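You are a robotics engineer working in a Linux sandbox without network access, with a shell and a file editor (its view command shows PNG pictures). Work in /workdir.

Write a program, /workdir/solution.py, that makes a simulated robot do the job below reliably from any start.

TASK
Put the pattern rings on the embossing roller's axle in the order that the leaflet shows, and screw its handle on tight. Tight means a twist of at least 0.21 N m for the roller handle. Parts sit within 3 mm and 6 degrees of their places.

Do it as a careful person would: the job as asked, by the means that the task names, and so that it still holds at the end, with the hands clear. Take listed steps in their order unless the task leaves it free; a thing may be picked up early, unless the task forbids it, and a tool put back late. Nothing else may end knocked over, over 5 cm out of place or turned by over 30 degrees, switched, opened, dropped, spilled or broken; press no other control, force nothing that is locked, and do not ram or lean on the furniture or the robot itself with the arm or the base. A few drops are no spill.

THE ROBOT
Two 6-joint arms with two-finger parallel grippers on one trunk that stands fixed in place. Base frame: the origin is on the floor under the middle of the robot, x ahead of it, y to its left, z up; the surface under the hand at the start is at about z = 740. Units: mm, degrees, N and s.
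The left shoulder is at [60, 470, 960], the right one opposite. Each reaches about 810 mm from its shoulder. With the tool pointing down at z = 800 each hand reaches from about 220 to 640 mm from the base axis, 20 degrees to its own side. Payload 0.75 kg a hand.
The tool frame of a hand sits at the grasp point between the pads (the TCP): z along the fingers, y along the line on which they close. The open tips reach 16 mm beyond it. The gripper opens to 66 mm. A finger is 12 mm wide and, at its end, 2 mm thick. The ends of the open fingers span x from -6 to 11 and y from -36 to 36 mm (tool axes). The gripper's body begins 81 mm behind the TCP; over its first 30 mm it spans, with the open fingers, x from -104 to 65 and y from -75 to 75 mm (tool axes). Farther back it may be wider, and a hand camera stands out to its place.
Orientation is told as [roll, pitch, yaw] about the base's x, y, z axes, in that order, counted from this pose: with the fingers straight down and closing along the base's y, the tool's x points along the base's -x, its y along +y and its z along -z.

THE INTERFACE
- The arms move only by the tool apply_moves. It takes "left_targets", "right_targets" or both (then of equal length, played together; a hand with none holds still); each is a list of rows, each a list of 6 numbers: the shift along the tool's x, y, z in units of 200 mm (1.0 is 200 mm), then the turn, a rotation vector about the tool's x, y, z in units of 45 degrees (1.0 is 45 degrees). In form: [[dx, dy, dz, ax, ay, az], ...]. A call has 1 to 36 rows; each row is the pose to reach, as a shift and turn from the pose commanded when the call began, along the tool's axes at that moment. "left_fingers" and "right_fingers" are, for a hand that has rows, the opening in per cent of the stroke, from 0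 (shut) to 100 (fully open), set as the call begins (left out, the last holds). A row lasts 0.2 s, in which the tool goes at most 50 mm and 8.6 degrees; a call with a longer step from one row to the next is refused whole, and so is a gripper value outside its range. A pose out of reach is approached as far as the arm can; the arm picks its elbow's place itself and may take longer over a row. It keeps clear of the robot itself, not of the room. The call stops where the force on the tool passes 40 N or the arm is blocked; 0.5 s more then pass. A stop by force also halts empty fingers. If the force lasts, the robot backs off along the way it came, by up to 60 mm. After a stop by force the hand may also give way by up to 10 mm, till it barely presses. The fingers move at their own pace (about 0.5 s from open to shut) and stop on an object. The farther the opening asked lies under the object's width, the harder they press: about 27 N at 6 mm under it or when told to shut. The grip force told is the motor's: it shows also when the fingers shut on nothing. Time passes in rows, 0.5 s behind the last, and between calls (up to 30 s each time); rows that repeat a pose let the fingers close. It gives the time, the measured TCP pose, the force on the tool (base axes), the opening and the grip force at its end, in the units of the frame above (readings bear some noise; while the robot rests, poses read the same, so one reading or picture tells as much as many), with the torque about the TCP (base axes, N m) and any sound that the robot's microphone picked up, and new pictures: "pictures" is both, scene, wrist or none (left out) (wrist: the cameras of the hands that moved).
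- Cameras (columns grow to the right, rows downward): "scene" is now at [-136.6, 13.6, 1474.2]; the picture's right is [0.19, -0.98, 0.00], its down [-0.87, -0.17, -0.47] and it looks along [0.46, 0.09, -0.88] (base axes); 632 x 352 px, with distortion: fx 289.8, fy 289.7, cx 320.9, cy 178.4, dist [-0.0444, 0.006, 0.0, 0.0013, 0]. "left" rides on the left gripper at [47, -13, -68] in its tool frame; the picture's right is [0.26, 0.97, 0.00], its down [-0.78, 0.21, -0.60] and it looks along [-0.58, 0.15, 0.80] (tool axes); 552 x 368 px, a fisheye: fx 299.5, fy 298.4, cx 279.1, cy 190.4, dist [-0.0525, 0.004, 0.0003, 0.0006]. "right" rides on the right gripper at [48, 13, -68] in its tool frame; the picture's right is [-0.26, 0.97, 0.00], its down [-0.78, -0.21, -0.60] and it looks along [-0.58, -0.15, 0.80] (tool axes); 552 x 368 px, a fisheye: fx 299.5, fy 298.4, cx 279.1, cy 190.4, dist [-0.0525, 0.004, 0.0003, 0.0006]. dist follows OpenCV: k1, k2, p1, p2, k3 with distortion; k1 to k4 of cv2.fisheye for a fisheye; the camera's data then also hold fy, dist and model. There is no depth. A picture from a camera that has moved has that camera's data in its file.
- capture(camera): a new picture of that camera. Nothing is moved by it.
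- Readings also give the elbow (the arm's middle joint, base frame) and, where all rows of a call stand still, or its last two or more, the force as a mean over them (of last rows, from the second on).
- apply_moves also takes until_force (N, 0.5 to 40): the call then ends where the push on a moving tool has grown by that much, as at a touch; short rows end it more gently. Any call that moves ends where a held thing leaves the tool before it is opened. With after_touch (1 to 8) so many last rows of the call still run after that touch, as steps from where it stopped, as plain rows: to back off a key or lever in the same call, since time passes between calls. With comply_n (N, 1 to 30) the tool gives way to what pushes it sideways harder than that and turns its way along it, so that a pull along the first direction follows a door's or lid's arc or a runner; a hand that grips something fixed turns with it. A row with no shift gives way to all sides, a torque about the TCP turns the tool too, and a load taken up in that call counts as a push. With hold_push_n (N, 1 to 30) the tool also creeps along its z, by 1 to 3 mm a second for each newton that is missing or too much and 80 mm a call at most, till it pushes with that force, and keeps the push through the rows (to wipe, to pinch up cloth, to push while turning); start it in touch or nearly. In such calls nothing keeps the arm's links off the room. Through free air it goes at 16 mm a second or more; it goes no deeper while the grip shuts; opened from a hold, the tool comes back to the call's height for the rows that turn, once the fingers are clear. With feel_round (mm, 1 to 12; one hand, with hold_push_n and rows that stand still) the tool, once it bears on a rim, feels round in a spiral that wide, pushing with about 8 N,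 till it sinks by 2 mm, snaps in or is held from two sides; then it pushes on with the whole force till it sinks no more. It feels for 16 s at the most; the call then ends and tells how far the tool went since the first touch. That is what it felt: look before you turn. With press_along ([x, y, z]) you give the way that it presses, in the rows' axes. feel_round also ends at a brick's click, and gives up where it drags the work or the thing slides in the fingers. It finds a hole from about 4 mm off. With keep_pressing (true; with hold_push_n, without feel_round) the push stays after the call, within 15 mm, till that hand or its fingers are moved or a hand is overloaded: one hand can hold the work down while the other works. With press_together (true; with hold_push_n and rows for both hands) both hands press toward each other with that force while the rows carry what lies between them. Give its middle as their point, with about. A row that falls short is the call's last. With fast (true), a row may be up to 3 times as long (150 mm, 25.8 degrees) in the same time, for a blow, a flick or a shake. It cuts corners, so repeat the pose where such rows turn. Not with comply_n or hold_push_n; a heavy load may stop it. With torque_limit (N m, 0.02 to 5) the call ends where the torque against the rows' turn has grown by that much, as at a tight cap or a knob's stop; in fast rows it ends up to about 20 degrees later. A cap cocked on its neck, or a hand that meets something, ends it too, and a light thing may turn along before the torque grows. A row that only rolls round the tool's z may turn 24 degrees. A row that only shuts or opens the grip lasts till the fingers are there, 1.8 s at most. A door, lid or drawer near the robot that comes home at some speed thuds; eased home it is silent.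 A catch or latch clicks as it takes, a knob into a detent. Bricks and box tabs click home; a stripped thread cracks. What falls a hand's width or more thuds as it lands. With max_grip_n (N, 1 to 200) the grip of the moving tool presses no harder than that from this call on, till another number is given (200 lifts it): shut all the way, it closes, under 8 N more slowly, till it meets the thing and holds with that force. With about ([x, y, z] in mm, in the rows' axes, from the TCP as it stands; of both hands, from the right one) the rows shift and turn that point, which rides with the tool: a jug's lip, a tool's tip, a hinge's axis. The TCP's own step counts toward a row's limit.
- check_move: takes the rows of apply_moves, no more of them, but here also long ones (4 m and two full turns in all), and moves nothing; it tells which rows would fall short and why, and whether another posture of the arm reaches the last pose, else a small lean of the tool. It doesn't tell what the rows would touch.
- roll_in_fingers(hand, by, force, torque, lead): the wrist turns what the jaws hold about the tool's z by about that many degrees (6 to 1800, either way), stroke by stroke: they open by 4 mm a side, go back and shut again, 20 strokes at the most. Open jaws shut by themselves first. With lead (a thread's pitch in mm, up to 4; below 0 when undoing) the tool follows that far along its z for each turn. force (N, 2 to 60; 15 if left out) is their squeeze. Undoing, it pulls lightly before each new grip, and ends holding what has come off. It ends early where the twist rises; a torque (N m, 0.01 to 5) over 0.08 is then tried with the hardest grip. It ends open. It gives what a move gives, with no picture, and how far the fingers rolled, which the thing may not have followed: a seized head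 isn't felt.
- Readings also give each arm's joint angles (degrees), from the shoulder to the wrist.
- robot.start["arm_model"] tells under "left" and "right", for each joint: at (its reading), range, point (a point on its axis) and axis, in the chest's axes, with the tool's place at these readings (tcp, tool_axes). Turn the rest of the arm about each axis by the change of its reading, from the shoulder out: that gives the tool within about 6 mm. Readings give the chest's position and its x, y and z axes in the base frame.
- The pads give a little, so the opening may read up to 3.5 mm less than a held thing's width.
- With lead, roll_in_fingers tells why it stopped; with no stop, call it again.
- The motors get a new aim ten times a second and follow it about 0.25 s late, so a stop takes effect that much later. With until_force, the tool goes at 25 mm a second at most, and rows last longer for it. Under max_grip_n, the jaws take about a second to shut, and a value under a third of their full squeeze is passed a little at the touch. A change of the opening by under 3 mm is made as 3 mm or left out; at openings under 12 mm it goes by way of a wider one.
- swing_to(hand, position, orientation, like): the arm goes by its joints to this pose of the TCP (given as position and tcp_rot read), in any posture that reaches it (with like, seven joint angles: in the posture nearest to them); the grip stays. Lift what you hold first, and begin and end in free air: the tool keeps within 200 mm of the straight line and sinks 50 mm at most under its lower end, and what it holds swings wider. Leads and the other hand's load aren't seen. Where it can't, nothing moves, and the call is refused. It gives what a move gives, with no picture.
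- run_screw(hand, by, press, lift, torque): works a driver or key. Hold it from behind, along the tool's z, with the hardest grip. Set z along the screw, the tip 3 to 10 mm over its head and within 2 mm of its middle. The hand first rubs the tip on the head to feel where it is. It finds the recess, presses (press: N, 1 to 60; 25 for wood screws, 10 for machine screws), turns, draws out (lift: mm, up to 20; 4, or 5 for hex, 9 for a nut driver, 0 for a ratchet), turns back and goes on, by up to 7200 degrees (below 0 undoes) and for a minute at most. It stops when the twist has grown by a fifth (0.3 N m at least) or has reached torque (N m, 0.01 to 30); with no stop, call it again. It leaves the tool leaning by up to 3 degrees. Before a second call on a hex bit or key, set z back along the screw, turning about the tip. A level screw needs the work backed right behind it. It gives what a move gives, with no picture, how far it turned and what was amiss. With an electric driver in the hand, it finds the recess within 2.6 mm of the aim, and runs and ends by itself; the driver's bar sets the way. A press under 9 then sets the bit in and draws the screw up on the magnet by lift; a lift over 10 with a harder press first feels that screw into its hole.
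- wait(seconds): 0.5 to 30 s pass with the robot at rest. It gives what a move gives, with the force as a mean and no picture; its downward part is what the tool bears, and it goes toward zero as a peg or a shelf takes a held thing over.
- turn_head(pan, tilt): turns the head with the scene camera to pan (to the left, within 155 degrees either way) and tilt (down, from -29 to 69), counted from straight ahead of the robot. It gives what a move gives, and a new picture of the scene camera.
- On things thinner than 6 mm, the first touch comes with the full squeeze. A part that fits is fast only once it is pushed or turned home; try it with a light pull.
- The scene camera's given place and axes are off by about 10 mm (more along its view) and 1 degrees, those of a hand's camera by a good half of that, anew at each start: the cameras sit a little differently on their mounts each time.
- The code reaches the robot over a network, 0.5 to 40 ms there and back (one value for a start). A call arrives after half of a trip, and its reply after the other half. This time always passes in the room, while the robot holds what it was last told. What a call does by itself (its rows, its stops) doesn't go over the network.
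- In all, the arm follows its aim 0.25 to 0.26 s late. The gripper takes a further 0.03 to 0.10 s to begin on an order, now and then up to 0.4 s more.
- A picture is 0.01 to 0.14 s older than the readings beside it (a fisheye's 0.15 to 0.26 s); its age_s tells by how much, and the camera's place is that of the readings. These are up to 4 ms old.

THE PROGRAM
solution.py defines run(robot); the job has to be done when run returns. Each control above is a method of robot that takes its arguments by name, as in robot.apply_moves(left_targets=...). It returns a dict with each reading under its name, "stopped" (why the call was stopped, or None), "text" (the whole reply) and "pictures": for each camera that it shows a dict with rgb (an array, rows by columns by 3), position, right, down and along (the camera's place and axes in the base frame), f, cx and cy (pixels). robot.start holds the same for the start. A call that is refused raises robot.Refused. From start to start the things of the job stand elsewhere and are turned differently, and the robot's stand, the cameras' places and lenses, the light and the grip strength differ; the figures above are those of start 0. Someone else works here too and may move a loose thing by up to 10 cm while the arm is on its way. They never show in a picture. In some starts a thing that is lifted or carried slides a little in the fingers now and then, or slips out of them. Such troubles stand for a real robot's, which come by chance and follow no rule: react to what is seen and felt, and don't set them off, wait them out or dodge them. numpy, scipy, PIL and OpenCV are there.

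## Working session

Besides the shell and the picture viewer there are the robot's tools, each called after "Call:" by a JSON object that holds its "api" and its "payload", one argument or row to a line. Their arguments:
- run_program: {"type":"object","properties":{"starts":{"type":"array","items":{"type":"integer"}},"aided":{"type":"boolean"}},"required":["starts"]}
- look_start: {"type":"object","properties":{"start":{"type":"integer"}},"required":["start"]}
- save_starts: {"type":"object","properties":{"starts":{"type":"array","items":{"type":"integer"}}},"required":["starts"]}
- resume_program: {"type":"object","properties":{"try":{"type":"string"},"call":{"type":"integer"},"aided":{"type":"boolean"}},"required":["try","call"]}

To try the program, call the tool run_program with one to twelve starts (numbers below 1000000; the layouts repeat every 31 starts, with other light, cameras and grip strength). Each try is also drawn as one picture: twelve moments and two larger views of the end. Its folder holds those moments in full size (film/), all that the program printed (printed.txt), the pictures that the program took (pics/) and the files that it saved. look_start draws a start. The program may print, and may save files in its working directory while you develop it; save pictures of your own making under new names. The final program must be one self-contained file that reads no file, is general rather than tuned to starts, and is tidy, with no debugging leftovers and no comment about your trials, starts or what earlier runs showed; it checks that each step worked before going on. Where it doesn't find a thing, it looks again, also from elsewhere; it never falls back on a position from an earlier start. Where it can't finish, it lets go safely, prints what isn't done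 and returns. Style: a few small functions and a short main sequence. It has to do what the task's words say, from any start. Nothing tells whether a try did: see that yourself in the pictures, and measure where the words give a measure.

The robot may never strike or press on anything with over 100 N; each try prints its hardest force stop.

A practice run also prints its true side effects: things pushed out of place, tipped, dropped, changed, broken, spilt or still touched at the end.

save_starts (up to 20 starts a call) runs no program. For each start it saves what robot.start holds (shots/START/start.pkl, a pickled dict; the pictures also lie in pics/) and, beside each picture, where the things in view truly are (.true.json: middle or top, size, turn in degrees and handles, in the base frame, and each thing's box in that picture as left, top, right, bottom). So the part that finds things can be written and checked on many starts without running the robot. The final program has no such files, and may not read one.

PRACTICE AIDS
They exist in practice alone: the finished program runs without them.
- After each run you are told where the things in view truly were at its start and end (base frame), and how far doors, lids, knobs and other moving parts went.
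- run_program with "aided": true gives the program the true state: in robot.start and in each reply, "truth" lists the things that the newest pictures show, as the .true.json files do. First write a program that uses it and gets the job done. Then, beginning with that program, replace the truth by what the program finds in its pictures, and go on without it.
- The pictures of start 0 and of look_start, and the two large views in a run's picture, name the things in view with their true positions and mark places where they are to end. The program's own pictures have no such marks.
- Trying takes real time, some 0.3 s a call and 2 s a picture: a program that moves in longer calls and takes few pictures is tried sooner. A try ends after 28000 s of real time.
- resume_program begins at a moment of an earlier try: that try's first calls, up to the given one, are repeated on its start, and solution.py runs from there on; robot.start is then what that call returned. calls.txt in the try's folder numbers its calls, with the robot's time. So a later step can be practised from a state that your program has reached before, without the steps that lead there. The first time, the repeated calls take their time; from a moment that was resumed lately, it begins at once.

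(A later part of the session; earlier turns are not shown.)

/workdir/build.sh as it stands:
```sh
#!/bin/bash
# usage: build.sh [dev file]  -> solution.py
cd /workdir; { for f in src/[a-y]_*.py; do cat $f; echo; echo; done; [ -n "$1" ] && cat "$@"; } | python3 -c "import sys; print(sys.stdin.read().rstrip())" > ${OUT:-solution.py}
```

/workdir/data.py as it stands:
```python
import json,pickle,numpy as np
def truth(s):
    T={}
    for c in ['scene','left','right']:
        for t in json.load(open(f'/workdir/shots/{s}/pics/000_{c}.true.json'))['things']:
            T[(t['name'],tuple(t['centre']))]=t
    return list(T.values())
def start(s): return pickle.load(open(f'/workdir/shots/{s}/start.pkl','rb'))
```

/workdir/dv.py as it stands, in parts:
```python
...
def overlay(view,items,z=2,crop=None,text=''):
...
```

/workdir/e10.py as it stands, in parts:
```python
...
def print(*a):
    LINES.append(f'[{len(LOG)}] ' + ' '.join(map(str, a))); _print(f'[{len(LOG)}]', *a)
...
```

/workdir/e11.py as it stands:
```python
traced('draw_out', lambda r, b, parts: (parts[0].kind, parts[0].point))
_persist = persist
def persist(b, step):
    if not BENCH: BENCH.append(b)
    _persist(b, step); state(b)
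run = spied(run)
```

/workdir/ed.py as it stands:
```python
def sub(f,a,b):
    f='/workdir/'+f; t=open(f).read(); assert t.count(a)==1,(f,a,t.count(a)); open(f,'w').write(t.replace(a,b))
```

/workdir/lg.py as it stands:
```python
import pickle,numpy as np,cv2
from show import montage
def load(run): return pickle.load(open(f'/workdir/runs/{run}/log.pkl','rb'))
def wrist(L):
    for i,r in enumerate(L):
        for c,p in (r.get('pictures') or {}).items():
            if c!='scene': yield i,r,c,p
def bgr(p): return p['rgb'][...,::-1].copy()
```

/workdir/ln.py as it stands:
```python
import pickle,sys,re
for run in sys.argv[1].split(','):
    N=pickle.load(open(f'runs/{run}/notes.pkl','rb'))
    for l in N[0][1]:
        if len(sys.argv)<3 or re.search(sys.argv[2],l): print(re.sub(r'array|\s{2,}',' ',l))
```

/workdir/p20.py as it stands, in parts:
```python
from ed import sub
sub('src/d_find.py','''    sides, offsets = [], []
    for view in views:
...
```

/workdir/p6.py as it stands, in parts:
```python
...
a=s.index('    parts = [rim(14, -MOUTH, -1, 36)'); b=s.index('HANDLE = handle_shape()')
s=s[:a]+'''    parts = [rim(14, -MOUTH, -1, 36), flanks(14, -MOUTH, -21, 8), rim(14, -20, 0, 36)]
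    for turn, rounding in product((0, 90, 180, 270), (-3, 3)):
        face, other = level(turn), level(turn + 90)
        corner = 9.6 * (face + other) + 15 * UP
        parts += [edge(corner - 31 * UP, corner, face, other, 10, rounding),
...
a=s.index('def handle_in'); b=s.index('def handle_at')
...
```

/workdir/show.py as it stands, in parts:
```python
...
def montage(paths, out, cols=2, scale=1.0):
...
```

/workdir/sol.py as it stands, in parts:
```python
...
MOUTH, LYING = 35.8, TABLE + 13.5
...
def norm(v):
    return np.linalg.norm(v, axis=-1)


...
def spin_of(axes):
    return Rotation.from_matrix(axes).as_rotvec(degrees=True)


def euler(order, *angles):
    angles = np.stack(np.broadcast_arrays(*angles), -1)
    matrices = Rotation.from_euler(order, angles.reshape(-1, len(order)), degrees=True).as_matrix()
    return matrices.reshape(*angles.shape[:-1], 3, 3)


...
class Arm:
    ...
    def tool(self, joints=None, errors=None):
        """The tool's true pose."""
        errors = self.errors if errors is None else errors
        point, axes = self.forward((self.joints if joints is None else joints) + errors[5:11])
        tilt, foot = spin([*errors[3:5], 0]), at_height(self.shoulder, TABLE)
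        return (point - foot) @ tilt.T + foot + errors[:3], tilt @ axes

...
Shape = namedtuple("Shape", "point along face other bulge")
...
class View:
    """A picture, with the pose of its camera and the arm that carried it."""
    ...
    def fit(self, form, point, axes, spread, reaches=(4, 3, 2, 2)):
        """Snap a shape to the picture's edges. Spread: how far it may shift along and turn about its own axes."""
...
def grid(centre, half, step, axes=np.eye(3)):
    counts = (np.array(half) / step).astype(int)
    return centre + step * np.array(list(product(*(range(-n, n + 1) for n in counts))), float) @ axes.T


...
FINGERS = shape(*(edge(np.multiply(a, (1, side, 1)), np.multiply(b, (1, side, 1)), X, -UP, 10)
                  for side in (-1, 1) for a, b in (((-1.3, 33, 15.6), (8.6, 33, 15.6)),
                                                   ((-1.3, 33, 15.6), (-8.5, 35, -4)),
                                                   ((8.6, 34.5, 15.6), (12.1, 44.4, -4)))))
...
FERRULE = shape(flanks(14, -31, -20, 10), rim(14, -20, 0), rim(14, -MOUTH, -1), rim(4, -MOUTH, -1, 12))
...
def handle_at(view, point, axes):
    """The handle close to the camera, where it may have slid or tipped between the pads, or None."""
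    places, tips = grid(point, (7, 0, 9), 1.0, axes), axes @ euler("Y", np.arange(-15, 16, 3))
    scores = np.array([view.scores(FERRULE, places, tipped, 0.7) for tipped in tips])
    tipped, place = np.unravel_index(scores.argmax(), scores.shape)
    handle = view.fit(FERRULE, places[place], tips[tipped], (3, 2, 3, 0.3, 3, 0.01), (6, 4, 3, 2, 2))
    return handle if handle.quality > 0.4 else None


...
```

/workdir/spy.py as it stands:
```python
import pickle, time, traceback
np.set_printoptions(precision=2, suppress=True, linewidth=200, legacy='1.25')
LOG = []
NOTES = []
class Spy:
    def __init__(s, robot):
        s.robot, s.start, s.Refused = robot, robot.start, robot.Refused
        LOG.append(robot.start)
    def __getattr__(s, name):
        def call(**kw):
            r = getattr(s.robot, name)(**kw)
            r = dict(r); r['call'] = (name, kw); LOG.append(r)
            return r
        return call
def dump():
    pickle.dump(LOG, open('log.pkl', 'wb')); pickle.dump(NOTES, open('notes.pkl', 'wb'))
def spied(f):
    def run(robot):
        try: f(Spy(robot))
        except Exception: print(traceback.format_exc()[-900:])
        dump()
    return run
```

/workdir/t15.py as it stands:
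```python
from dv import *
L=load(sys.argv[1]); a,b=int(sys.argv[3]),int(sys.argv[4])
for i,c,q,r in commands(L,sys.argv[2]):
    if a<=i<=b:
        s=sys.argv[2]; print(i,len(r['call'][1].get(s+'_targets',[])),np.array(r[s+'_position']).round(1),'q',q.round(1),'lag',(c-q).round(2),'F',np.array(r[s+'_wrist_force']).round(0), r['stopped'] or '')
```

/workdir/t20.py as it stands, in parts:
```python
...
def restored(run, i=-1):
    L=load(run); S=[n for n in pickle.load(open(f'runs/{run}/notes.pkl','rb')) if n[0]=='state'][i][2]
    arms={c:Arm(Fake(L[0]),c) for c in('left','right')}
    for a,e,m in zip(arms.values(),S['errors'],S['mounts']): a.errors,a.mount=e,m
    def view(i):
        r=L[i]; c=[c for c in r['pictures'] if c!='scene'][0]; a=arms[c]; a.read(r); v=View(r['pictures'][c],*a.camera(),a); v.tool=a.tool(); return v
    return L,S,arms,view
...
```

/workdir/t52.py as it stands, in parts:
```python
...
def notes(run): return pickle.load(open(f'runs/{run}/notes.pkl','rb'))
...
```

View /workdir/v/a.png

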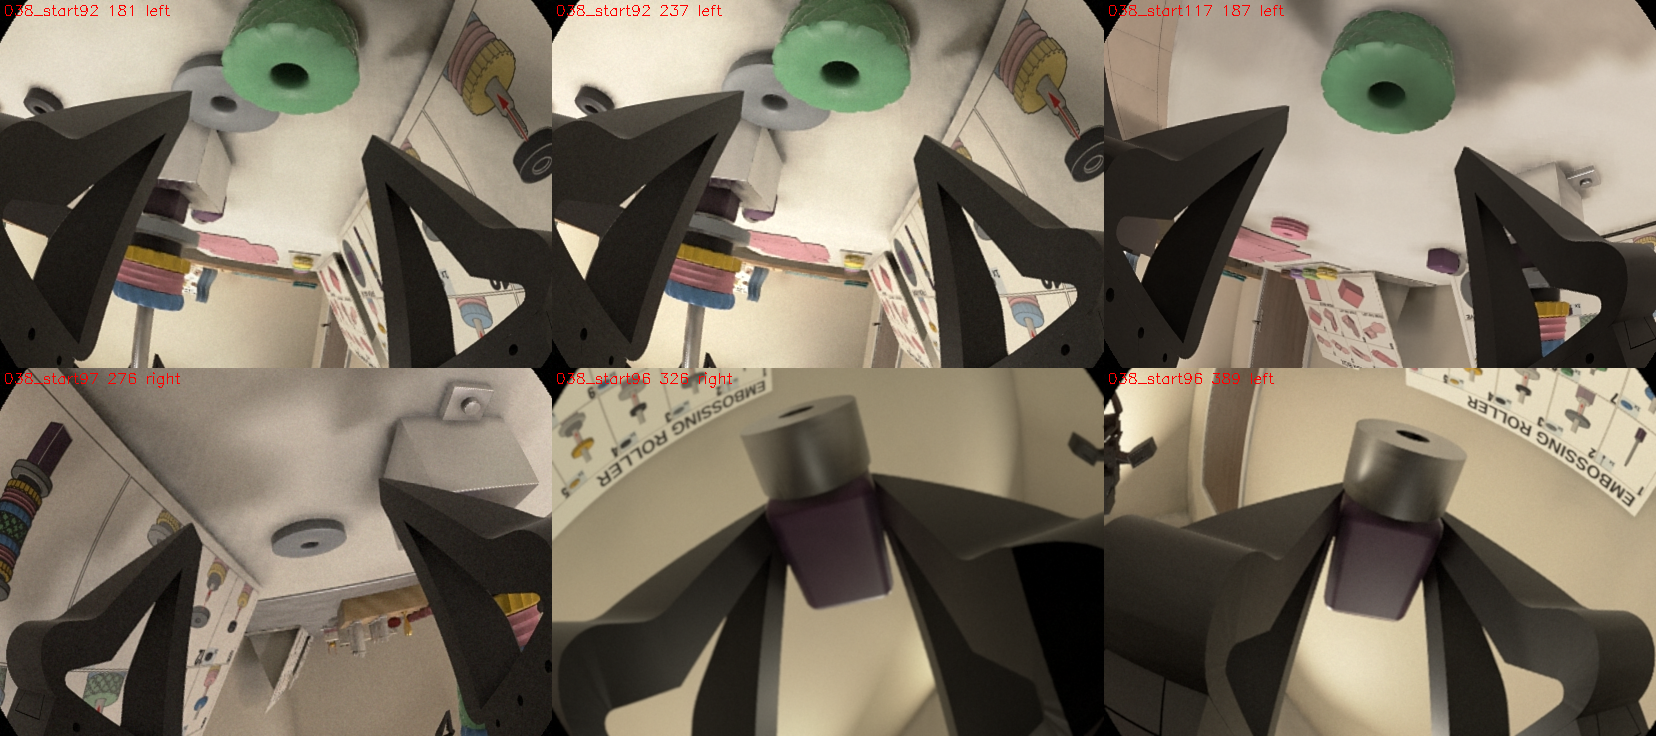

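```bash
cd /workdir; OUT=sol.py ./build.sh; cat t20.py | head -20; cat > t54.py <<'EOF'
from t23 import *
def states(run): return [n for n in pickle.load(open(f'runs/{run}/notes.pkl','rb')) if n[0]=='state']
for n in states('038_start97'): print(n[1],[(k,p[:2].round()) for k,p,a in n[2]['parts'] if k=='grey'])
for n in states('038_start96')[-2:]: print(n[1],[(k,p.round(),a[:,2]) for k,p,a in n[2]['parts']])
EOF
python3 t54.py; python3 ln.py 038_start97 'draw|set_down|grey'
```

```text
from dv import *
def restored(run, i=-1):
    L=load(run); S=[n for n in pickle.load(open(f'runs/{run}/notes.pkl','rb')) if n[0]=='state'][i][2]
    arms={c:Arm(Fake(L[0]),c) for c in('left','right')}
    for a,e,m in zip(arms.values(),S['errors'],S['mounts']): a.errors,a.mount=e,m
    def view(i):
        r=L[i]; c=[c for c in r['pictures'] if c!='scene'][0]; a=arms[c]; a.read(r); v=View(r['pictures'][c],*a.camera(),a); v.tool=a.tool(); return v
    return L,S,arms,view
if __name__=='__main__':
    L,S,arms,view=restored('018_start6'); ims=[]
    for i in (12,23,31):
        v=view(i); p,a=v.tool; hp,ha=p+a@S['held'][0],a@S['held'][1]
        F=shape(HANDLE,rim(4,-MOUTH,0,16),rim(14,-18,0,36))
        m=v.fit(F,hp,ha,(3,3,3,3,3,1),(12,8,5,3,2,2)); print((m.point-hp)@a, spin_of(m.axes@ha.T)@a, m.quality)
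        ims.append(overlay(v,[(F,m.point,m.axes),(flanks(4,-11,-1,10),S['tips']['right'],np.eye(3))],2.6,((270,135),260,360)))
    montage(ims,'v/a.png',3,1)
32 [('grey', array([ 474., -302.])), ('grey', array([559., -77.]))]
39 [('grey', array([ 474., -302.])), ('grey', array([ 572., -126.]))]
68 [('grey', array([ 572., -126.]))]
91 [('grey', array([ 572., -126.]))]
119 [('grey', array([ 572., -126.]))]
143 [('grey', array([ 572., -126.]))]
168 [('grey', array([ 572., -126.]))]
190 [('grey', array([ 572., -126.]))]
211 [('grey', array([ 572., -126.]))]
233 [('grey', array([ 572., -126.]))]
252 [('grey', array([ 572., -126.]))]
271 [('grey', array([ 572., -126.]))]
349 []
457 []
307 [('handle', array([ 546., -119.,  753.]), array([ 0.86, -0.52, -0.03]))]
479 []
[33-40] draw_out ('grey',  ([ 572.37, -125.84, 749. ]))
[48-55] pick_up ('grey', 'right', True, -8.1, 'lean', 35, 'shift',  ([1.75, 2.23]), 'w', 53.4)
[58-58] ring_at ('grey', ( ([1.38, 1.33, 0.59]),  ([ 0.11, -1.18]), 0.58, 'grey'))
[58-60] dab ('grey',  ([0., 0., 0.]), -9.3)
[69-69] ring_at ('grey', ( ([ 0.13, -0.17, -0.35]),  ([-0.35, 0.15]), 0.53, 'grey'))
[277] Trying again: the grey part is not where it was
[316-316] ring_at ('grey', None)
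[318-318] ring_at ('grey', ( ([ -0. , 0.16, -22.29]),  ([-1.59, -6.32]), 0.4, 'yellow'))
[320-320] ring_at ('grey', None)
[330-338] pick_up ('grey', 'left', True, -7.6, 'lean', 45, 'shift',  ([ 0.47, -1.01]), 'w', 54.4)
[341-341] ring_at ('grey', ( ([ 1.95, -0.39, 0.6 ]),  ([-0.81, 0.99]), 0.48, 'grey'))
[341-346] dab ('grey',  ([0., 0., 0.]), -9.8)
[350-350] ring_at ('grey', ( ([ 0.03, 0.02, -0.27]),  ([-0.56, 0.74]), 0.56, 'grey'))
```

```bash
cd /workdir; cat > t55.py <<'EOF'
from t20 import *
L,S,arms,view=restored('038_start96',-2)
v=view(326); p,a=v.tool
N=[n for n in pickle.load(open('runs/038_start96/notes.pkl','rb')) if n[0]=='handle']
# likely pose in tool frame from a good one
n=N[0]; v2=view(n[1]); hp,ha=(n[5][0][1]-v2.tool[0])@v2.tool[1], v2.tool[1].T@n[5][0][2]
print(hp,ha)
point,axes=p+a@hp,a@ha
ims=[]
for half in ((7,0,9),(12,3,14)):
    places, tips = grid(point, half, 1.0, axes), axes @ euler("Y", np.arange(-15, 16, 3))
    scores = np.array([v.scores(FERRULE, places, tipped, 0.7) for tipped in tips])
    tipped, place = np.unravel_index(scores.argmax(), scores.shape)
    h = v.fit(FERRULE, places[place], tips[tipped], (3, 2, 3, 0.3, 3, 0.01), (6, 4, 3, 2, 2))
    print(scores.max(),(places[place]-point)@axes,tipped*3-15,(h.point-point)@axes,spin_of(axes.T@h.axes),h.quality)
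    ims.append(overlay(v,[(FERRULE,h.point,h.axes)],2.5,((260,110),300,280)))
ims.append(overlay(v,[(FERRULE,point,axes),(FINGERS,p,a)],2.5,((260,110),300,280)))
montage(ims,'v/a.png',3,1)
print([np.round(x.errors,1) for x in arms.values()])
EOF
python3 t55.py;  python3 t15.py 038_start96 right 312 327
```

```text
[-5.57  0.03  3.13] [[-0.02 -0.   -1.  ]
 [ 0.   -1.    0.  ]
 [-1.   -0.    0.02]]
0.6931190079164353 [-6. -0. -0.] 3 [-6.46 -0.2  -0.96] [-0.01 -0.76  0.  ] 0.7272108051846009
0.6933691382813482 [-6. -0. -0.] 3 [-6.46 -0.2  -0.96] [-0.01 -0.76  0.  ] 0.7272108051846009
[array([-2.7,  4.1,  0.4,  0. ,  0.5, -0.9, -0.4, -0.3,  1.3, -0.6,  1.9, -2.6,  1.1, -0.2, -0.1,  0.2,  0.1]), array([ 1.8, -0.5, -0.5,  0.2,  0.1, -1.1,  0.1, -0.7,  5. , -1. ,  0.3, -8.1, -1.5,  6.5, -0.1, -0.1, -0.1])]
312 8 [ 538.9 -122.7  802.6] q [37.7 64.6 31.7 -5.3 84.7 67.9] lag [-0.09 -0.12 -1.56  0.03  0.57 -0.3 ] F [-12.  -9.   1.] 
313 1 [ 539.  -122.6  802.4] q [37.7 64.7 31.5 -5.3 84.8 68. ] lag [-0.09 -0.22 -1.39  0.03  0.49 -0.39] F [-11.  -8.   1.] 
314 2 [ 539.  -122.3  778.2] q [37.7 67.1 31.3 -5.3 82.9 68. ] lag [-0.15 -0.41 -1.06  0.17  0.24 -0.35] F [-12.  -9.   2.] 
315 5 [ 536.3 -124.1  755.6] q [37.7 69.2 31.5 -5.1 81.6 67.8] lag [-0.11 -0.72  0.08 -0.04 -0.75 -0.17] F [-10.  -8.   5.] 
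316 2 [ 540.3 -121.1  758.9] q [37.7 69.4 30.5 -5.2 81.3 67.7] lag [-0.16 -3.01  1.34 -0.04 -0.9  -0.1 ] F [-0. -1. -2.] 
317 2 [ 540.4 -121.1  759.3] q [37.7 69.4 30.4 -5.2 81.4 67.7] lag [-0.16 -3.3   1.82 -0.04 -1.29 -0.09] F [ 0.  0. -3.] 
318 2 [ 540.  -121.7  758.4] q [37.7 68.5 32.4 -5.2 80.  67.7] lag [-0.15 -2.65  0.18 -0.05 -0.19 -0.06] F [ 3.  3. -4.] 
319 2 [ 539.8 -122.3  758.4] q [37.7 69.  31.3 -5.2 80.9 67.5] lag [-0.11 -0.84 -0.09 -0.08 -0.32  0.14] F [-11. -10.   2.] 
320 1 [ 540.1 -122.3  758. ] q [37.7 69.  31.5 -5.2 80.7 67.6] lag [-0.11 -0.78 -0.29 -0.03 -0.05  0.02] F [0. 0. 3.] 
321 4 [ 540.9 -121.8  801.9] q [37.7 65.7 29.7 -5.3 85.6 67.8] lag [-0.13 -2.64 -0.69  0.01  0.29 -0.15] F [ 4.  3. -5.] 
322 8 [ 509.8 -144.   984.1] q [ 37.8  49.6  26.   -5.3 105.1  67.5] lag [ 0.08 -2.81  0.36  0.04 -0.48  0.07] F [ 2.  2. -4.] 
323 17 [ 396.7 -102.9 1038.1] q [ 49.5  31.9  47.8  -5.2 102.2   0.1] lag [ 0.23 -1.98 -0.28  0.09 -0.14 -0.21] F [ 9. 10.  3.] 
324 0 [456.6 -12.4 982.2] q [49.6 24.6 81.1 -2.8 30.9  0.1] lag [ 0.11 -2.19  0.12  0.22 -0.64 -0.18] F [ 8.  8. -1.] 
325 0 [ 426.3  -39.4 1033. ] q [ 49.6  15.9 115.3   0.  -40.7  -0.3] lag [ 0.12 -1.74 -0.03 -0.06 -0.7   0.17] F [ 6.  5. -3.] 
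326 1 [ 426.2  -39.5 1033.1] q [ 49.6  15.9 115.3   0.1 -40.7  -0.3] lag [ 0.12 -1.7  -0.06 -0.06 -0.71  0.17] F [ 5.  5. -2.] 
```

View /workdir/v/a.png

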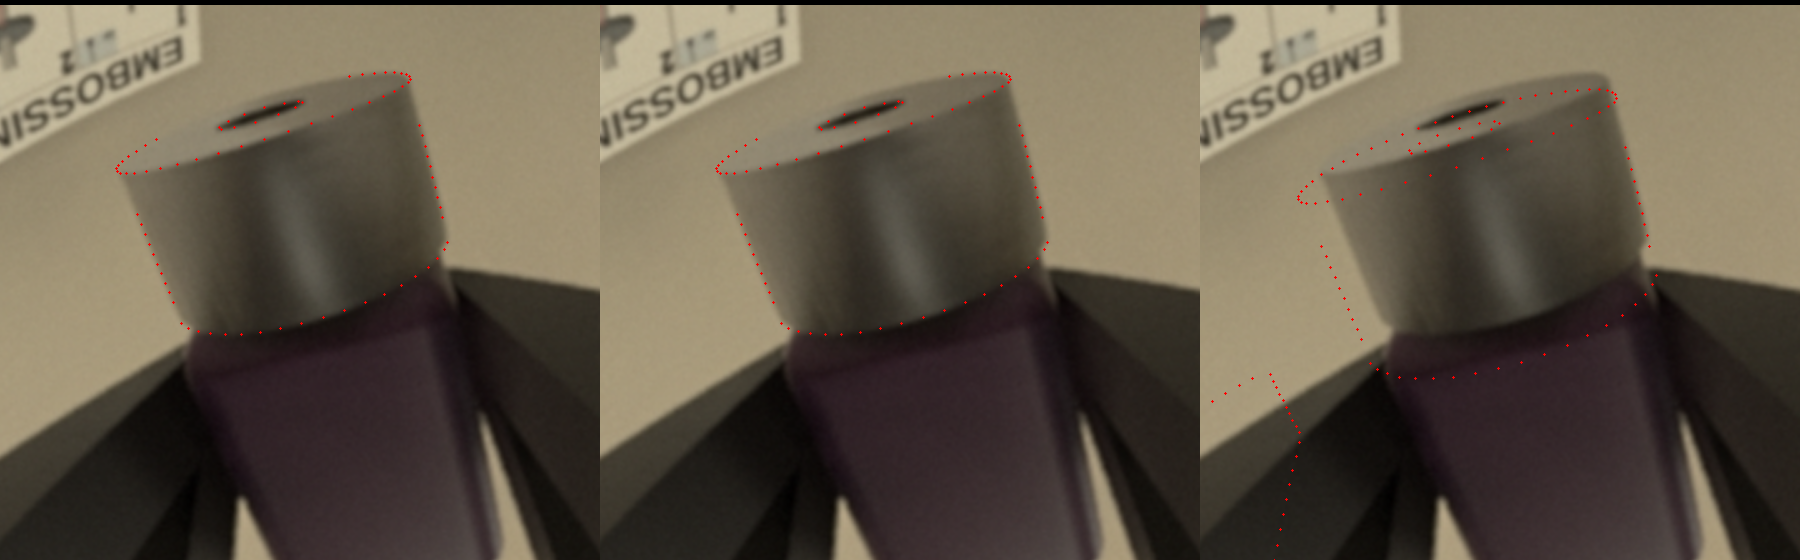

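```bash
cd /workdir; python3 - <<'EOF'
from ed import sub
sub('src/d_find.py','grid(point, (7, 0, 9), 1.0, axes)','grid(point, (12, 0, 12), 1.0, axes)')
EOF
OUT=sol.py ./build.sh; cat > t56.py <<'EOF'
from dv import *
import glob,os
rng=np.random.default_rng(0); bad=0;n_=0;T=0
for d in sorted(glob.glob('runs/03[468]_*')):
    run=os.path.basename(d)
    if not os.path.exists(d+'/notes.pkl'): continue
    L=load(run); N=[n for n in pickle.load(open(d+'/notes.pkl','rb')) if n[0]=='handle']
    for n in N:
        v=View(L[n[1]]['pictures'][n[2]],n[3],n[4]); _,p,a=n[5][0]
        sh=rng.uniform(-1,1,3)*(9,0.7,9); t=time.time(); h=handle_at(v,p+a@sh,a@euler('Y',rng.uniform(-5,5))); T+=time.time()-t; n_+=1
        e=None if h is None else norm((h.point-MOUTH*h.axes[:,2])-(p-MOUTH*a[:,2]))
        if e is None or e>0.4: print(run,n[1],sh,e)
print(n_,T/n_)
EOF
python3 t56.py
```

```text
034_start70 366 [ 1.29 -0.25  1.7 ] 1.0384623738192207
036_start77 308 [ 3.95 -0.68  4.64] 9.437992014088683
70 0.6134542907987323
```

```bash
cd /workdir; cat > t57.py <<'EOF'
from dv import *
ims=[]
for run,i,sh in (('036_start77',308,(3.95,-0.68,4.64)),('034_start70',366,(1.29,-0.25,1.7))):
    L=load(run); n=[n for n in pickle.load(open(f'runs/{run}/notes.pkl','rb')) if n[0]=='handle' and n[1]==i][0]
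    v=View(L[n[1]]['pictures'][n[2]],n[3],n[4]); _,p,a=n[5][0]
    ims.append(overlay(v,[(FERRULE,p,a)],2,((270,110),220,220),'old'))
    for s in (sh,(sh[0],0,sh[2]),(sh[0],-sh[1],sh[2])):
        h=handle_at(v,p+a@s,a); print(run,s,(h.point-p)@a,spin_of(a.T@h.axes),h.quality, v.scores(FERRULE,h.point[None],h.axes,0.7),v.scores(FERRULE,p[None],a,0.7))
        ims.append(overlay(v,[(FERRULE,h.point,h.axes)],2,((270,110),220,220),str(s)))
montage(ims,'v/a.png',4,1)
EOF
python3 t57.py; for r in runs/03[468]_*; do [ -f $r/notes.pkl ] && python3 ln.py $(basename $r) 'handle_at' | head -1; done | cut -c1-100
```

```text
036_start77 (3.95, -0.68, 4.64) [-10.29  -0.47   2.31] [ 0.16 -1.87  0.  ] 0.758341028389507 [0.72] [0.43]
036_start77 (3.95, 0, 4.64) [-10.31  -0.47   2.32] [ 0.15 -1.87  0.  ] 0.7582213831662669 [0.72] [0.43]
[325-325] handle_at ( ([ 0.91, 0.21, -0.57]),  ([ 0.25, 0.82, -0. ]), 0.84)
[366-366] handle_at ( ([ 1.52, -0.6 , -0.09]),  ([-0.25, 0.76, 0. ]), 0.79)
[329-329] handle_at ( ([ 1.97, -0.97, -0.88]),  ([ 0.14, 0.73, -0. ]), 0.75)
[319-319] handle_at ( ([ 1.15, -0.35, -0.16]),  ([-0.16, 0.44, 0. ]), 0.83)
[362-362] handle_at ( ([ 1.51, -0.72, -0.8 ]),  ([-0.05, 0.64, 0. ]), 0.79)
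[367-367] handle_at ( ([ 3.42, -1.14, -1.67]),  ([ 0.17, 6.84, -0.02]), 0.45)
[338-338] handle_at ( ([ 1.83, 0.68, -0.29]),  ([-0.03, 0.45, 0. ]), 0.8)
[314-314] handle_at ( ([ 1.45, 0.1 , -0.73]),  ([-0.18, 0.51, 0. ]), 0.77)
[336-336] handle_at ( ([ 2.11, 0.51, -0.52]),  ([-0.16, 0.55, 0. ]), 0.79)
[403-403] handle_at ( ([ 1.64, 1.12, -0.82]),  ([ 0.19, 0.28, -0. ]), 0.8)
[346-346] handle_at ( ([ 1.37, -0.25, 0.12]),  ([0. , 0.63, 0. ]), 0.77)
[343-343] handle_at ( ([ 1.08, 0.23, -0.54]),  ([-0.06, 0.6 , 0. ]), 0.79)
[350-350] handle_at ( ([ 1.78, 0.37, -0.25]),  ([ 0.07, 0.67, -0. ]), 0.74)
[309-309] handle_at ( ([-4.52, 0.7 , -2.36]),  ([ 0.03, 2.07, -0. ]), 0.4)
[347-347] handle_at ( ([ 1.5 , 0.14, -0.34]),  ([-0.16, 0.5 , 0. ]), 0.84)
[341-341] handle_at ( ([ 1.64, -0.16, -0.55]),  ([-0.31, 0.61, 0.02]), 0.75)
[326-326] handle_at ( ([ 1.42, 0.18, -0.49]),  ([ 0.1 , 0.85, -0. ]), 0.76)
[371-371] handle_at ( ([ 0.76, 0.16, -0.73]),  ([0.02, 0.57, 0. ]), 0.83)
[369-369] handle_at ( ([-2.44, -0.12, -0.17]),  ([ 0.04, -1.67, 0. ]), 0.74)
[361-361] handle_at ( ([ 0.87, 0.78, -0.31]),  ([ 0.04, 0.8 , -0. ]), 0.82)
[324-324] handle_at ( ([ 1.97, -0.21, -0.54]),  ([ 0.25, 0.35, -0. ]), 0.74)
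[326-326] handle_at ( ([ 0.69, 0.24, -0.28]),  ([ 0.2 , 0.86, -0. ]), 0.82)
[332-332] handle_at ( ([ 1.32, -1.02, -0.63]),  ([ 0.03, 1.33, -0. ]), 0.7)
[383-383] handle_at ( ([-2.66, -0.85, -0.37]),  ([ 0.02, -0.97, 0. ]), 0.83)
[351-351] handle_at ( ([ 1.74, -1. , -0.63]),  ([-0.2 , 0.74, 0. ]), 0.7)
[369-369] handle_at ( ([ 1.71, 0.64, -0.67]),  ([-0.1 , 0.66, 0. ]), 0.78)
[316-316] handle_at ( ([ 1.22, 0.96, -0.87]),  ([-0.15, 0.62, 0. ]), 0.68)
[336-336] handle_at ( ([ 1.08, 0.07, -0.63]),  ([ 0.16, 0.51, -0. ]), 0.8)
[342-342] handle_at ( ([ 2.31, -0.47, -1.22]),  ([-0.22, 0.98, 0. ]), 0.68)
[316-316] handle_at ( ([ 1.38, -0. , -0.09]),  ([ 0.26, 0.62, -0. ]), 0.83)
[382-382] handle_at ( ([ 1.11, 0.32, -0.18]),  ([-0.12, 0.72, 0. ]), 0.78)
[319-319] handle_at ( ([-3.22, 0.24, -0.18]),  ([ 0.04, -2.72, 0. ]), 0.74)
[390-390] handle_at ( ([ 1.57, 0.5 , -0.22]),  ([0.01, 0.39, 0. ]), 0.78)
[367-367] handle_at ( ([ 1.65, 1.85, -0.85]),  ([-0.04, 0.57, 0. ]), 0.81)Traceback (most recent call last):
  File "/workdir/t57.py", line 8, in <module>
    h=handle_at(v,p+a@s,a); print(run,s,(h.point-p)@a,spin_of(a.T@h.axes),h.quality, v.scores(FERRULE,h.point[None],h.axes,0.7),v.scores(FERRULE,p[None],a,0.7))
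                                         ^^^^^^^
AttributeError: 'NoneType' object has no attribute 'point'
```

View /workdir/v/a.png

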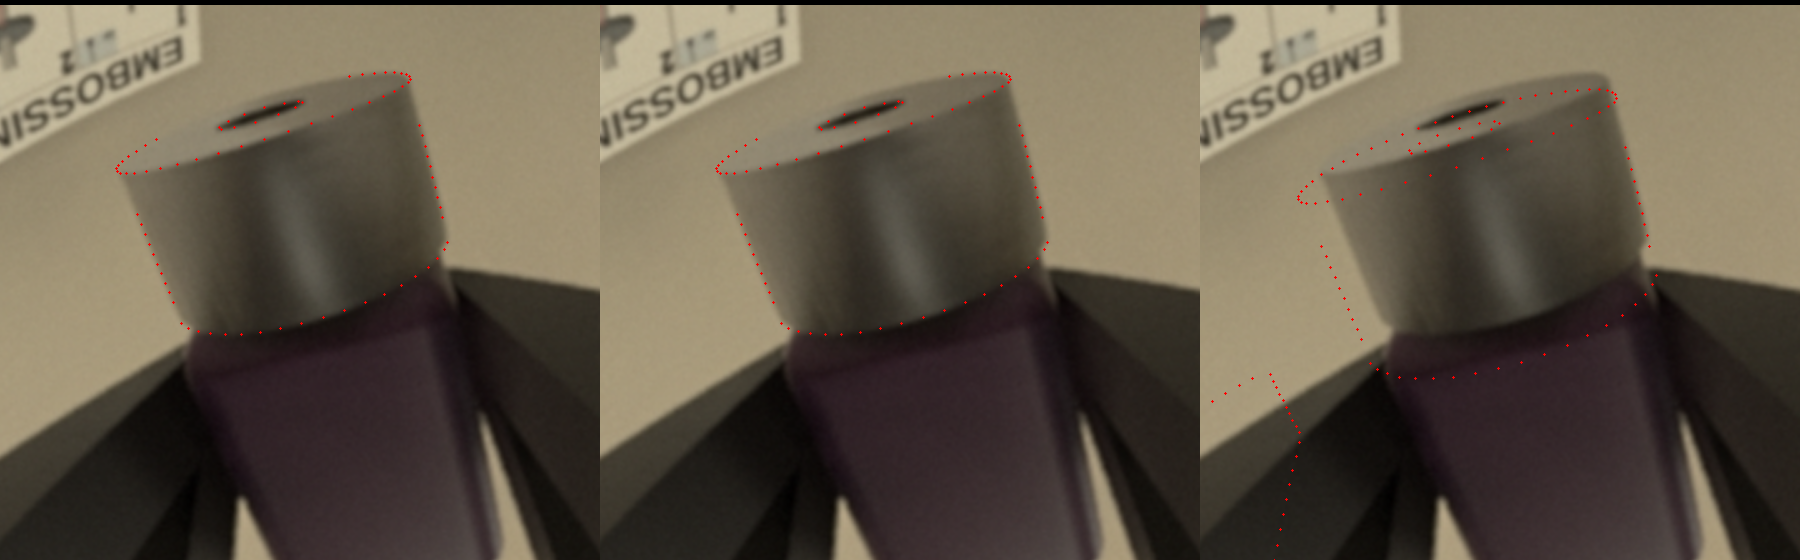

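```bash
cd /workdir; python3 ln.py 036_start77 'handle';python3 ln.py 034_start70 'handle'; cat > t57.py <<'EOF'
from dv import *
ims=[]
for run in ('036_start77','034_start70'):
    L=load(run)
    for n in [n for n in pickle.load(open(f'runs/{run}/notes.pkl','rb')) if n[0]=='handle']:
        v=View(L[n[1]]['pictures'][n[2]],n[3],n[4]); _,p,a=n[5][0]
        ims.append(overlay(v,[(FERRULE,p,a)],1.6,((270,130),220,220),f'{run} old {n[1]}'))
        h=handle_at(v,p,a); print(run,(h.point-p)@a,spin_of(a.T@h.axes),h.quality, v.scores(FERRULE,h.point[None],h.axes,0.7),v.scores(FERRULE,p[None],a,0.7))
        ims.append(overlay(v,[(FERRULE,h.point,h.axes)],1.6,((270,130),220,220),'new'))
montage(ims,'v/a.png',4,1)
EOF
python3 t57.py
```

```text
[295-304] pick_up ('handle', 'right', True, -9.0, 'lean', 0, 'shift',  ([-0.43, -0.53]), 'w', 25.0)
[309-309] handle_at ( ([-4.52, 0.7 , -2.36]),  ([ 0.03, 2.07, -0. ]), 0.4)
[318-318] handle_at ( ([-14.81, 0.24, 1. ]),  ([ 0.17, 0.53, -0. ]), 0.76)
[318-328] dab ('handle',  ([-1.5, -0. , 0. ]), -6.8)
[405] The rings are on the axle and the handle is tight.
[350-361] pick_up ('handle', 'right', True, -9.0, 'lean', 0, 'shift',  ([-0.26, -3.19]), 'w', 25.1)
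[367-367] handle_at ( ([ 3.42, -1.14, -1.67]),  ([ 0.17, 6.84, -0.02]), 0.45)
[376-376] handle_at ( ([ 2.43, -1.18, -5.75]),  ([ 0.29, 11.96, -0.03]), 0.8)
[376-379] dab ('handle',  ([0., 0., 0.]), -6.4)
[465] The rings are on the axle and the handle is tight.
036_start77 [-10.38  -0.46   2.33] [ 0.15 -1.93  0.  ] 0.7590404113536318 [0.72] [0.43]
036_start77 [-0.16 -0.04  0.03] [ 0.1 -0.1  0. ] 0.7684233149700326 [0.72] [0.72]
034_start70 [-0.83 -0.16 -0.71] [ 0.26 -2.61 -0.01] 0.8074417484622427 [0.68] [0.59]
034_start70 [ 0.14 -0.11  0.03] [ 0.23  0.19 -0.  ] 0.8354827894622783 [0.71] [0.7]
```

View /workdir/v/a.png

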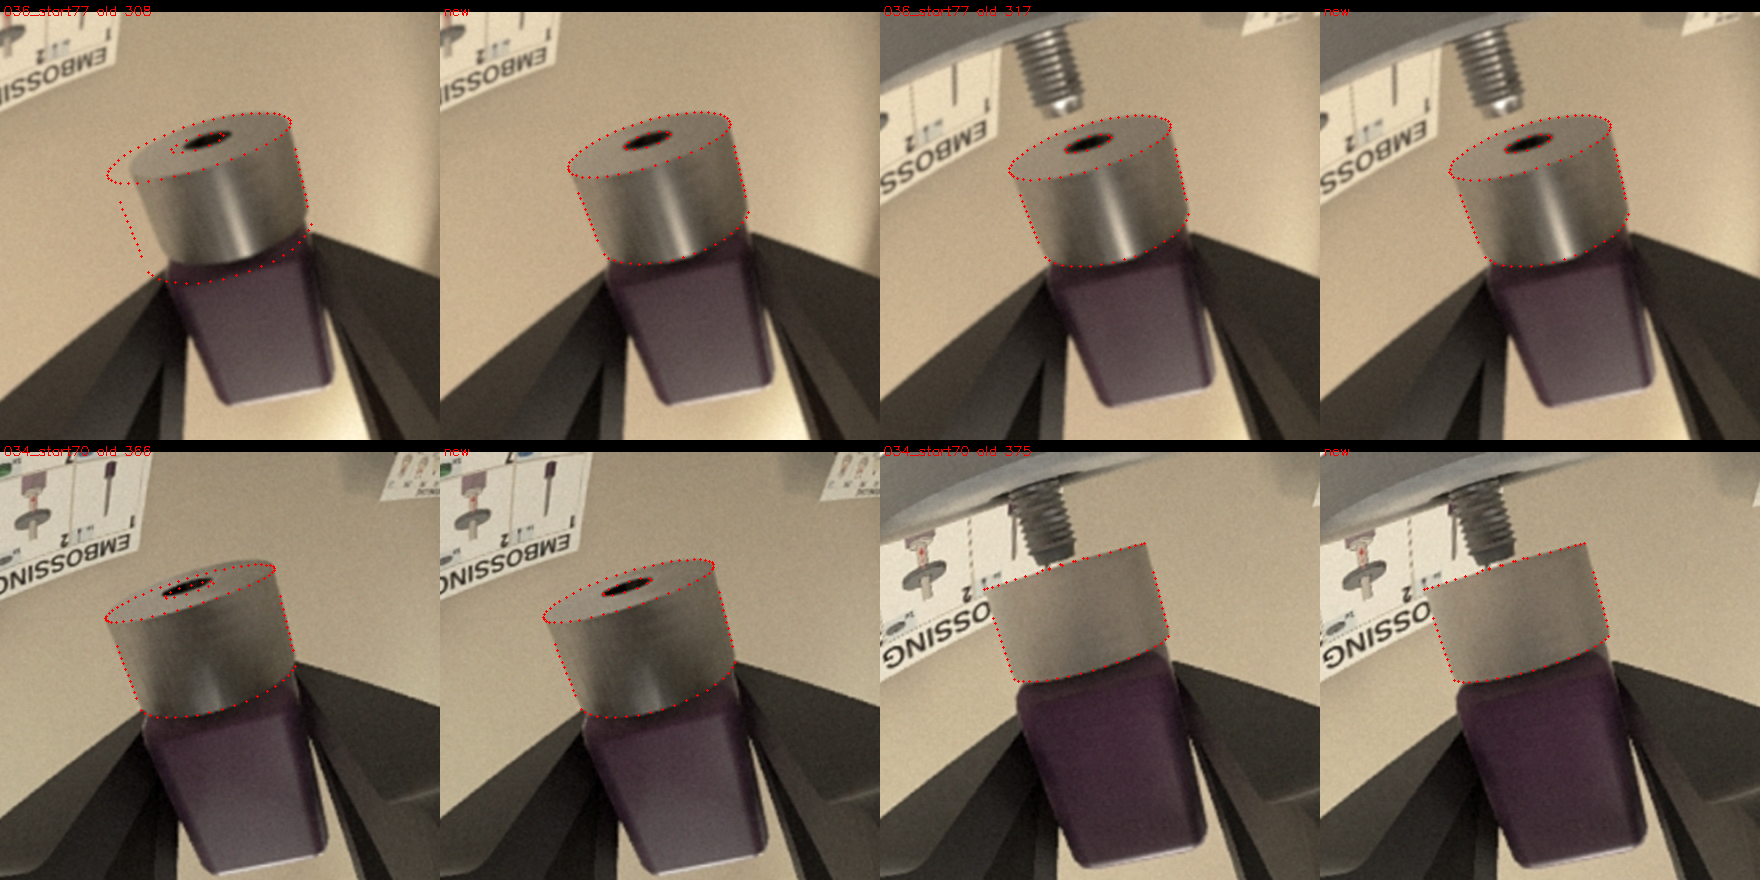

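```bash
cd /workdir; python3 - <<'EOF'
from ed import sub
sub('src/d_find.py','grid(point, (12, 0, 12), 1.0, axes), axes @ euler("Y", np.arange(-15, 16, 3))','grid(point, (18, 1, 12), 1.0, axes), axes @ euler("Y", np.arange(-18, 19, 3))')
sub('src/d_find.py','return handle if handle.quality > 0.4 else None','return handle if handle.quality > 0.45 else None')
EOF
OUT=sol.py ./build.sh; sed -i 's/(9,0.7,9)/(7,1.5,8)/; s/if e is None or e>0.4: print(run,n\[1\],sh,e)/Q.append(h.quality if h else 0)\n        if e is None or e>0.4: print(run,n[1],sh,e,h and h.quality)/; s/^rng=/Q=[];rng=/' t56.py; echo 'print(np.sort(Q)[:8])' >> t56.py; python3 t56.py
```

```text
034_start70 366 [ 1.   -0.53  1.51] 1.0495243722174037 0.80418026738486
036_start77 308 [ 3.07 -1.45  4.13] 9.48489949463021 0.7606852282566269
70 2.2413790123803277
[0.67 0.68 0.68 0.68 0.69 0.69 0.7  0.7 ]
```

```bash
cd /workdir; cat > t58.py <<'EOF'
import pickle,glob,os,re,numpy as np
rows=[]
for d in sorted(glob.glob('runs/03[468]_*')):
    if not os.path.exists(d+'/notes.pkl'): continue
    Ls=[re.sub(r'array|\s{2,}',' ',l) for l in pickle.load(open(d+'/notes.pkl','rb'))[0][1]]
    for k,l in enumerate(Ls):
        if 'pick_up' in l and 'handle' not in l:
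            nx=[m for m in Ls[k+1:k+5]]
            if nx and 'ring_at' in nx[0]:
                nums=[float(x) for x in re.findall(r'-?\d+\.\d*',nx[0])]
                dab=[m for m in nx if 'dab' in m]
                dn=[float(x) for x in re.findall(r'-?\d+\.\d*',dab[0])] if dab else None
                if len(nums)<6 or nums[5]<0.43 or np.linalg.norm(nums[:3])>5 or max(map(abs,nums[3:5]))>5 or not dn or np.linalg.norm(dn[:2])>0.1: print(os.path.basename(d),nx[0],dab[0][dab[0].index('dab'):] if dab else None)
                rows.append(1)
print(len(rows))
EOF
python3 t58.py | cut -c1-170
```

```text
034_start62 [266-266] ring_at ('black', ( ([ 2.38, 0.77, -1.42]),  ([-1.78, -1.8 ]), 0.41, 'black')) dab ('black',  ([0., 0., 0.]), -8.0)
034_start67 [54-54] ring_at ('grey', ( ([ 7.43, -2.26, -0.33]),  ([-1.38, -0.24]), 0.42, 'grey')) dab ('grey',  ([0., 0., 0.]), -7.5)
034_start67 [90-90] ring_at ('black', ( ([11.06, -0.2 , -3.03]),  ([0.63, 5.53]), 0.45, 'black')) dab ('black',  ([0., 0., 0.]), -4.8)
034_start67 [180-180] ring_at ('black', ( ([11.9 , -0.03, -6.78]),  ([1.71, 6.3 ]), 0.41, 'black')) dab ('black',  ([0., 0., 0.]), -6.1)
034_start67 [277-277] ring_at ('black', ( ([ 7.36, 0.52, -3.69]),  ([-0.41, 3.79]), 0.43, 'black')) dab ('black',  ([ 2.5, -2.5, 0. ]), -9.3)
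036_start126 [306-306] ring_at ('grey', ( ([7.81, 1.8 , 0.13]),  ([-2.23, 1.74]), 0.43, 'grey')) dab ('grey',  ([0., 0., 0.]), -7.5)
036_start82 [322-322] ring_at ('grey', ( ([ 3.31, 0.88, -0.68]),  ([-1.04, 0.55]), 0.4, 'grey')) dab ('grey',  ([0., 0., 0.]), -10.5)
036_start98 [304-304] ring_at ('grey', ( ([ 8.32, -1.07, -2.68]),  ([-0.66, -0.29]), 0.46, 'grey')) dab ('grey',  ([0., 0., 0.]), -7.7)
038_start120 [197-197] ring_at ('green', ( ([-0.54, 0.16, 0.7 ]),  ([-0.35, 0.18]), 0.41, 'green')) dab ('green',  ([0., 0., 0.]), -8.6)
393
```

```bash
cd /workdir; cat > t59.py <<'EOF'
from dv import *
ims=[]
for run,i in (('034_start67',53),('036_start126',305),('036_start82',321),('036_start98',303),('038_start120',196),('038_start97',340)):
    L=load(run); n=[n for n in pickle.load(open(f'runs/{run}/notes.pkl','rb')) if n[0]=='ring' and n[1]==i][0]
    v=View(L[n[1]]['pictures'][n[2]],n[3],n[4]); f,p,a=n[5][0]
    ims.append(overlay(v,[(Shape(*f),p,a)],1.6,(p,280,220),f'{run} {n[1]}'))
montage(ims,'v/a.png',3,1)
EOF
python3 t59.py
```

```text
(no output)
```

View /workdir/v/a.png

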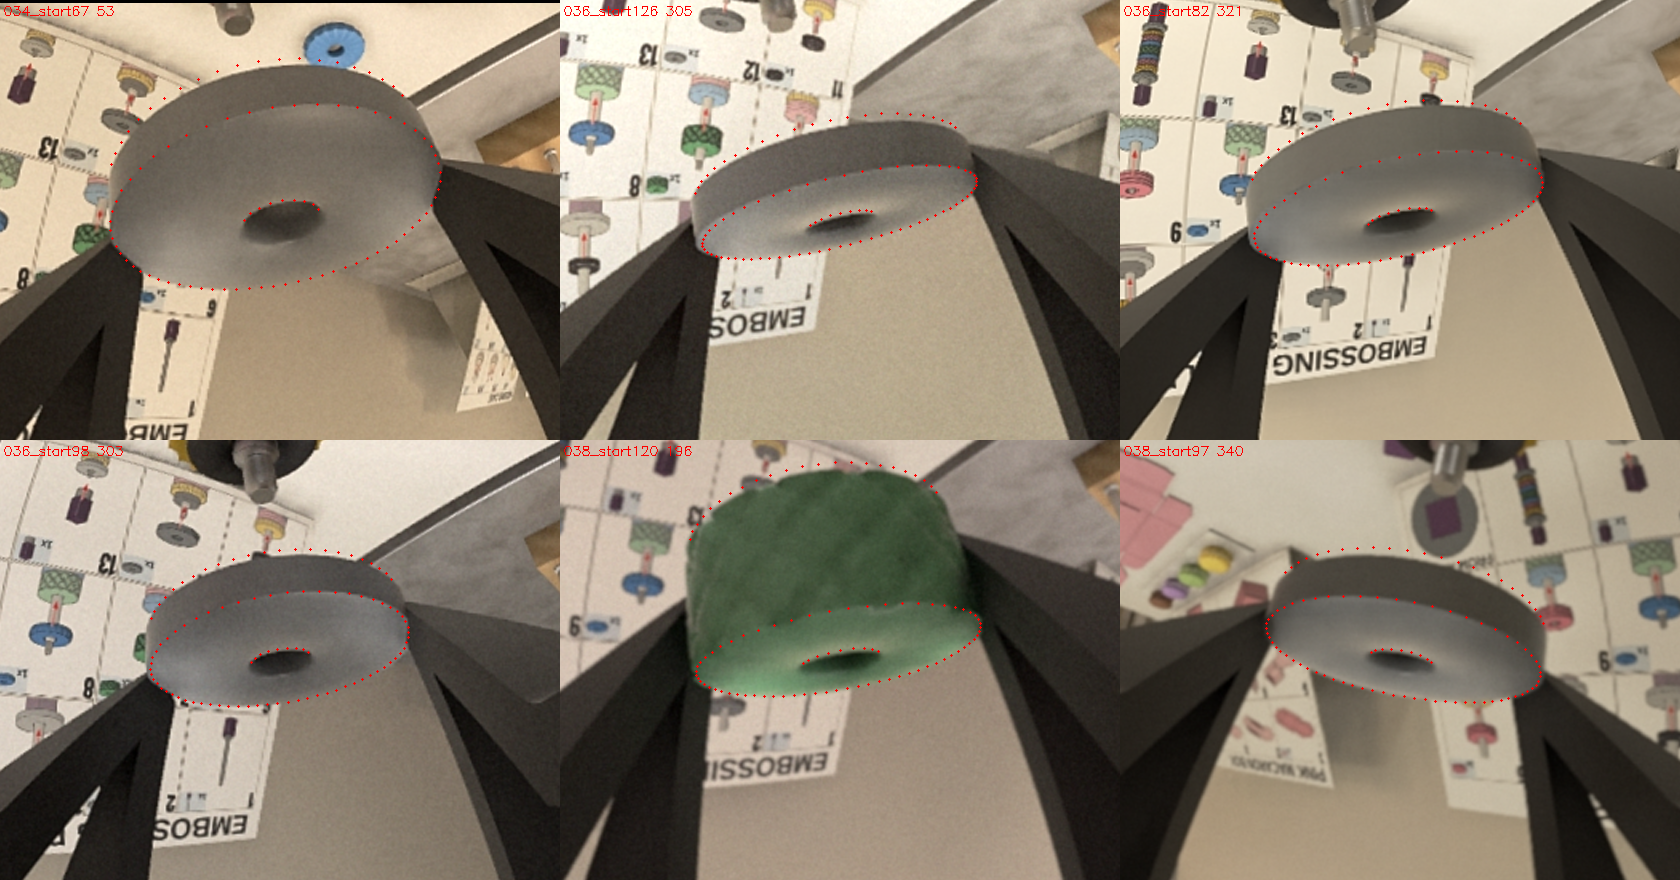

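```bash
cd /workdir; ./build.sh; awk 'length>120' solution.py; ./build.sh spy.py e10.py e11.py; df -h /workdir | tail -1
```

```text
/dev/vda        252G  8.0G   74G  10% /
```

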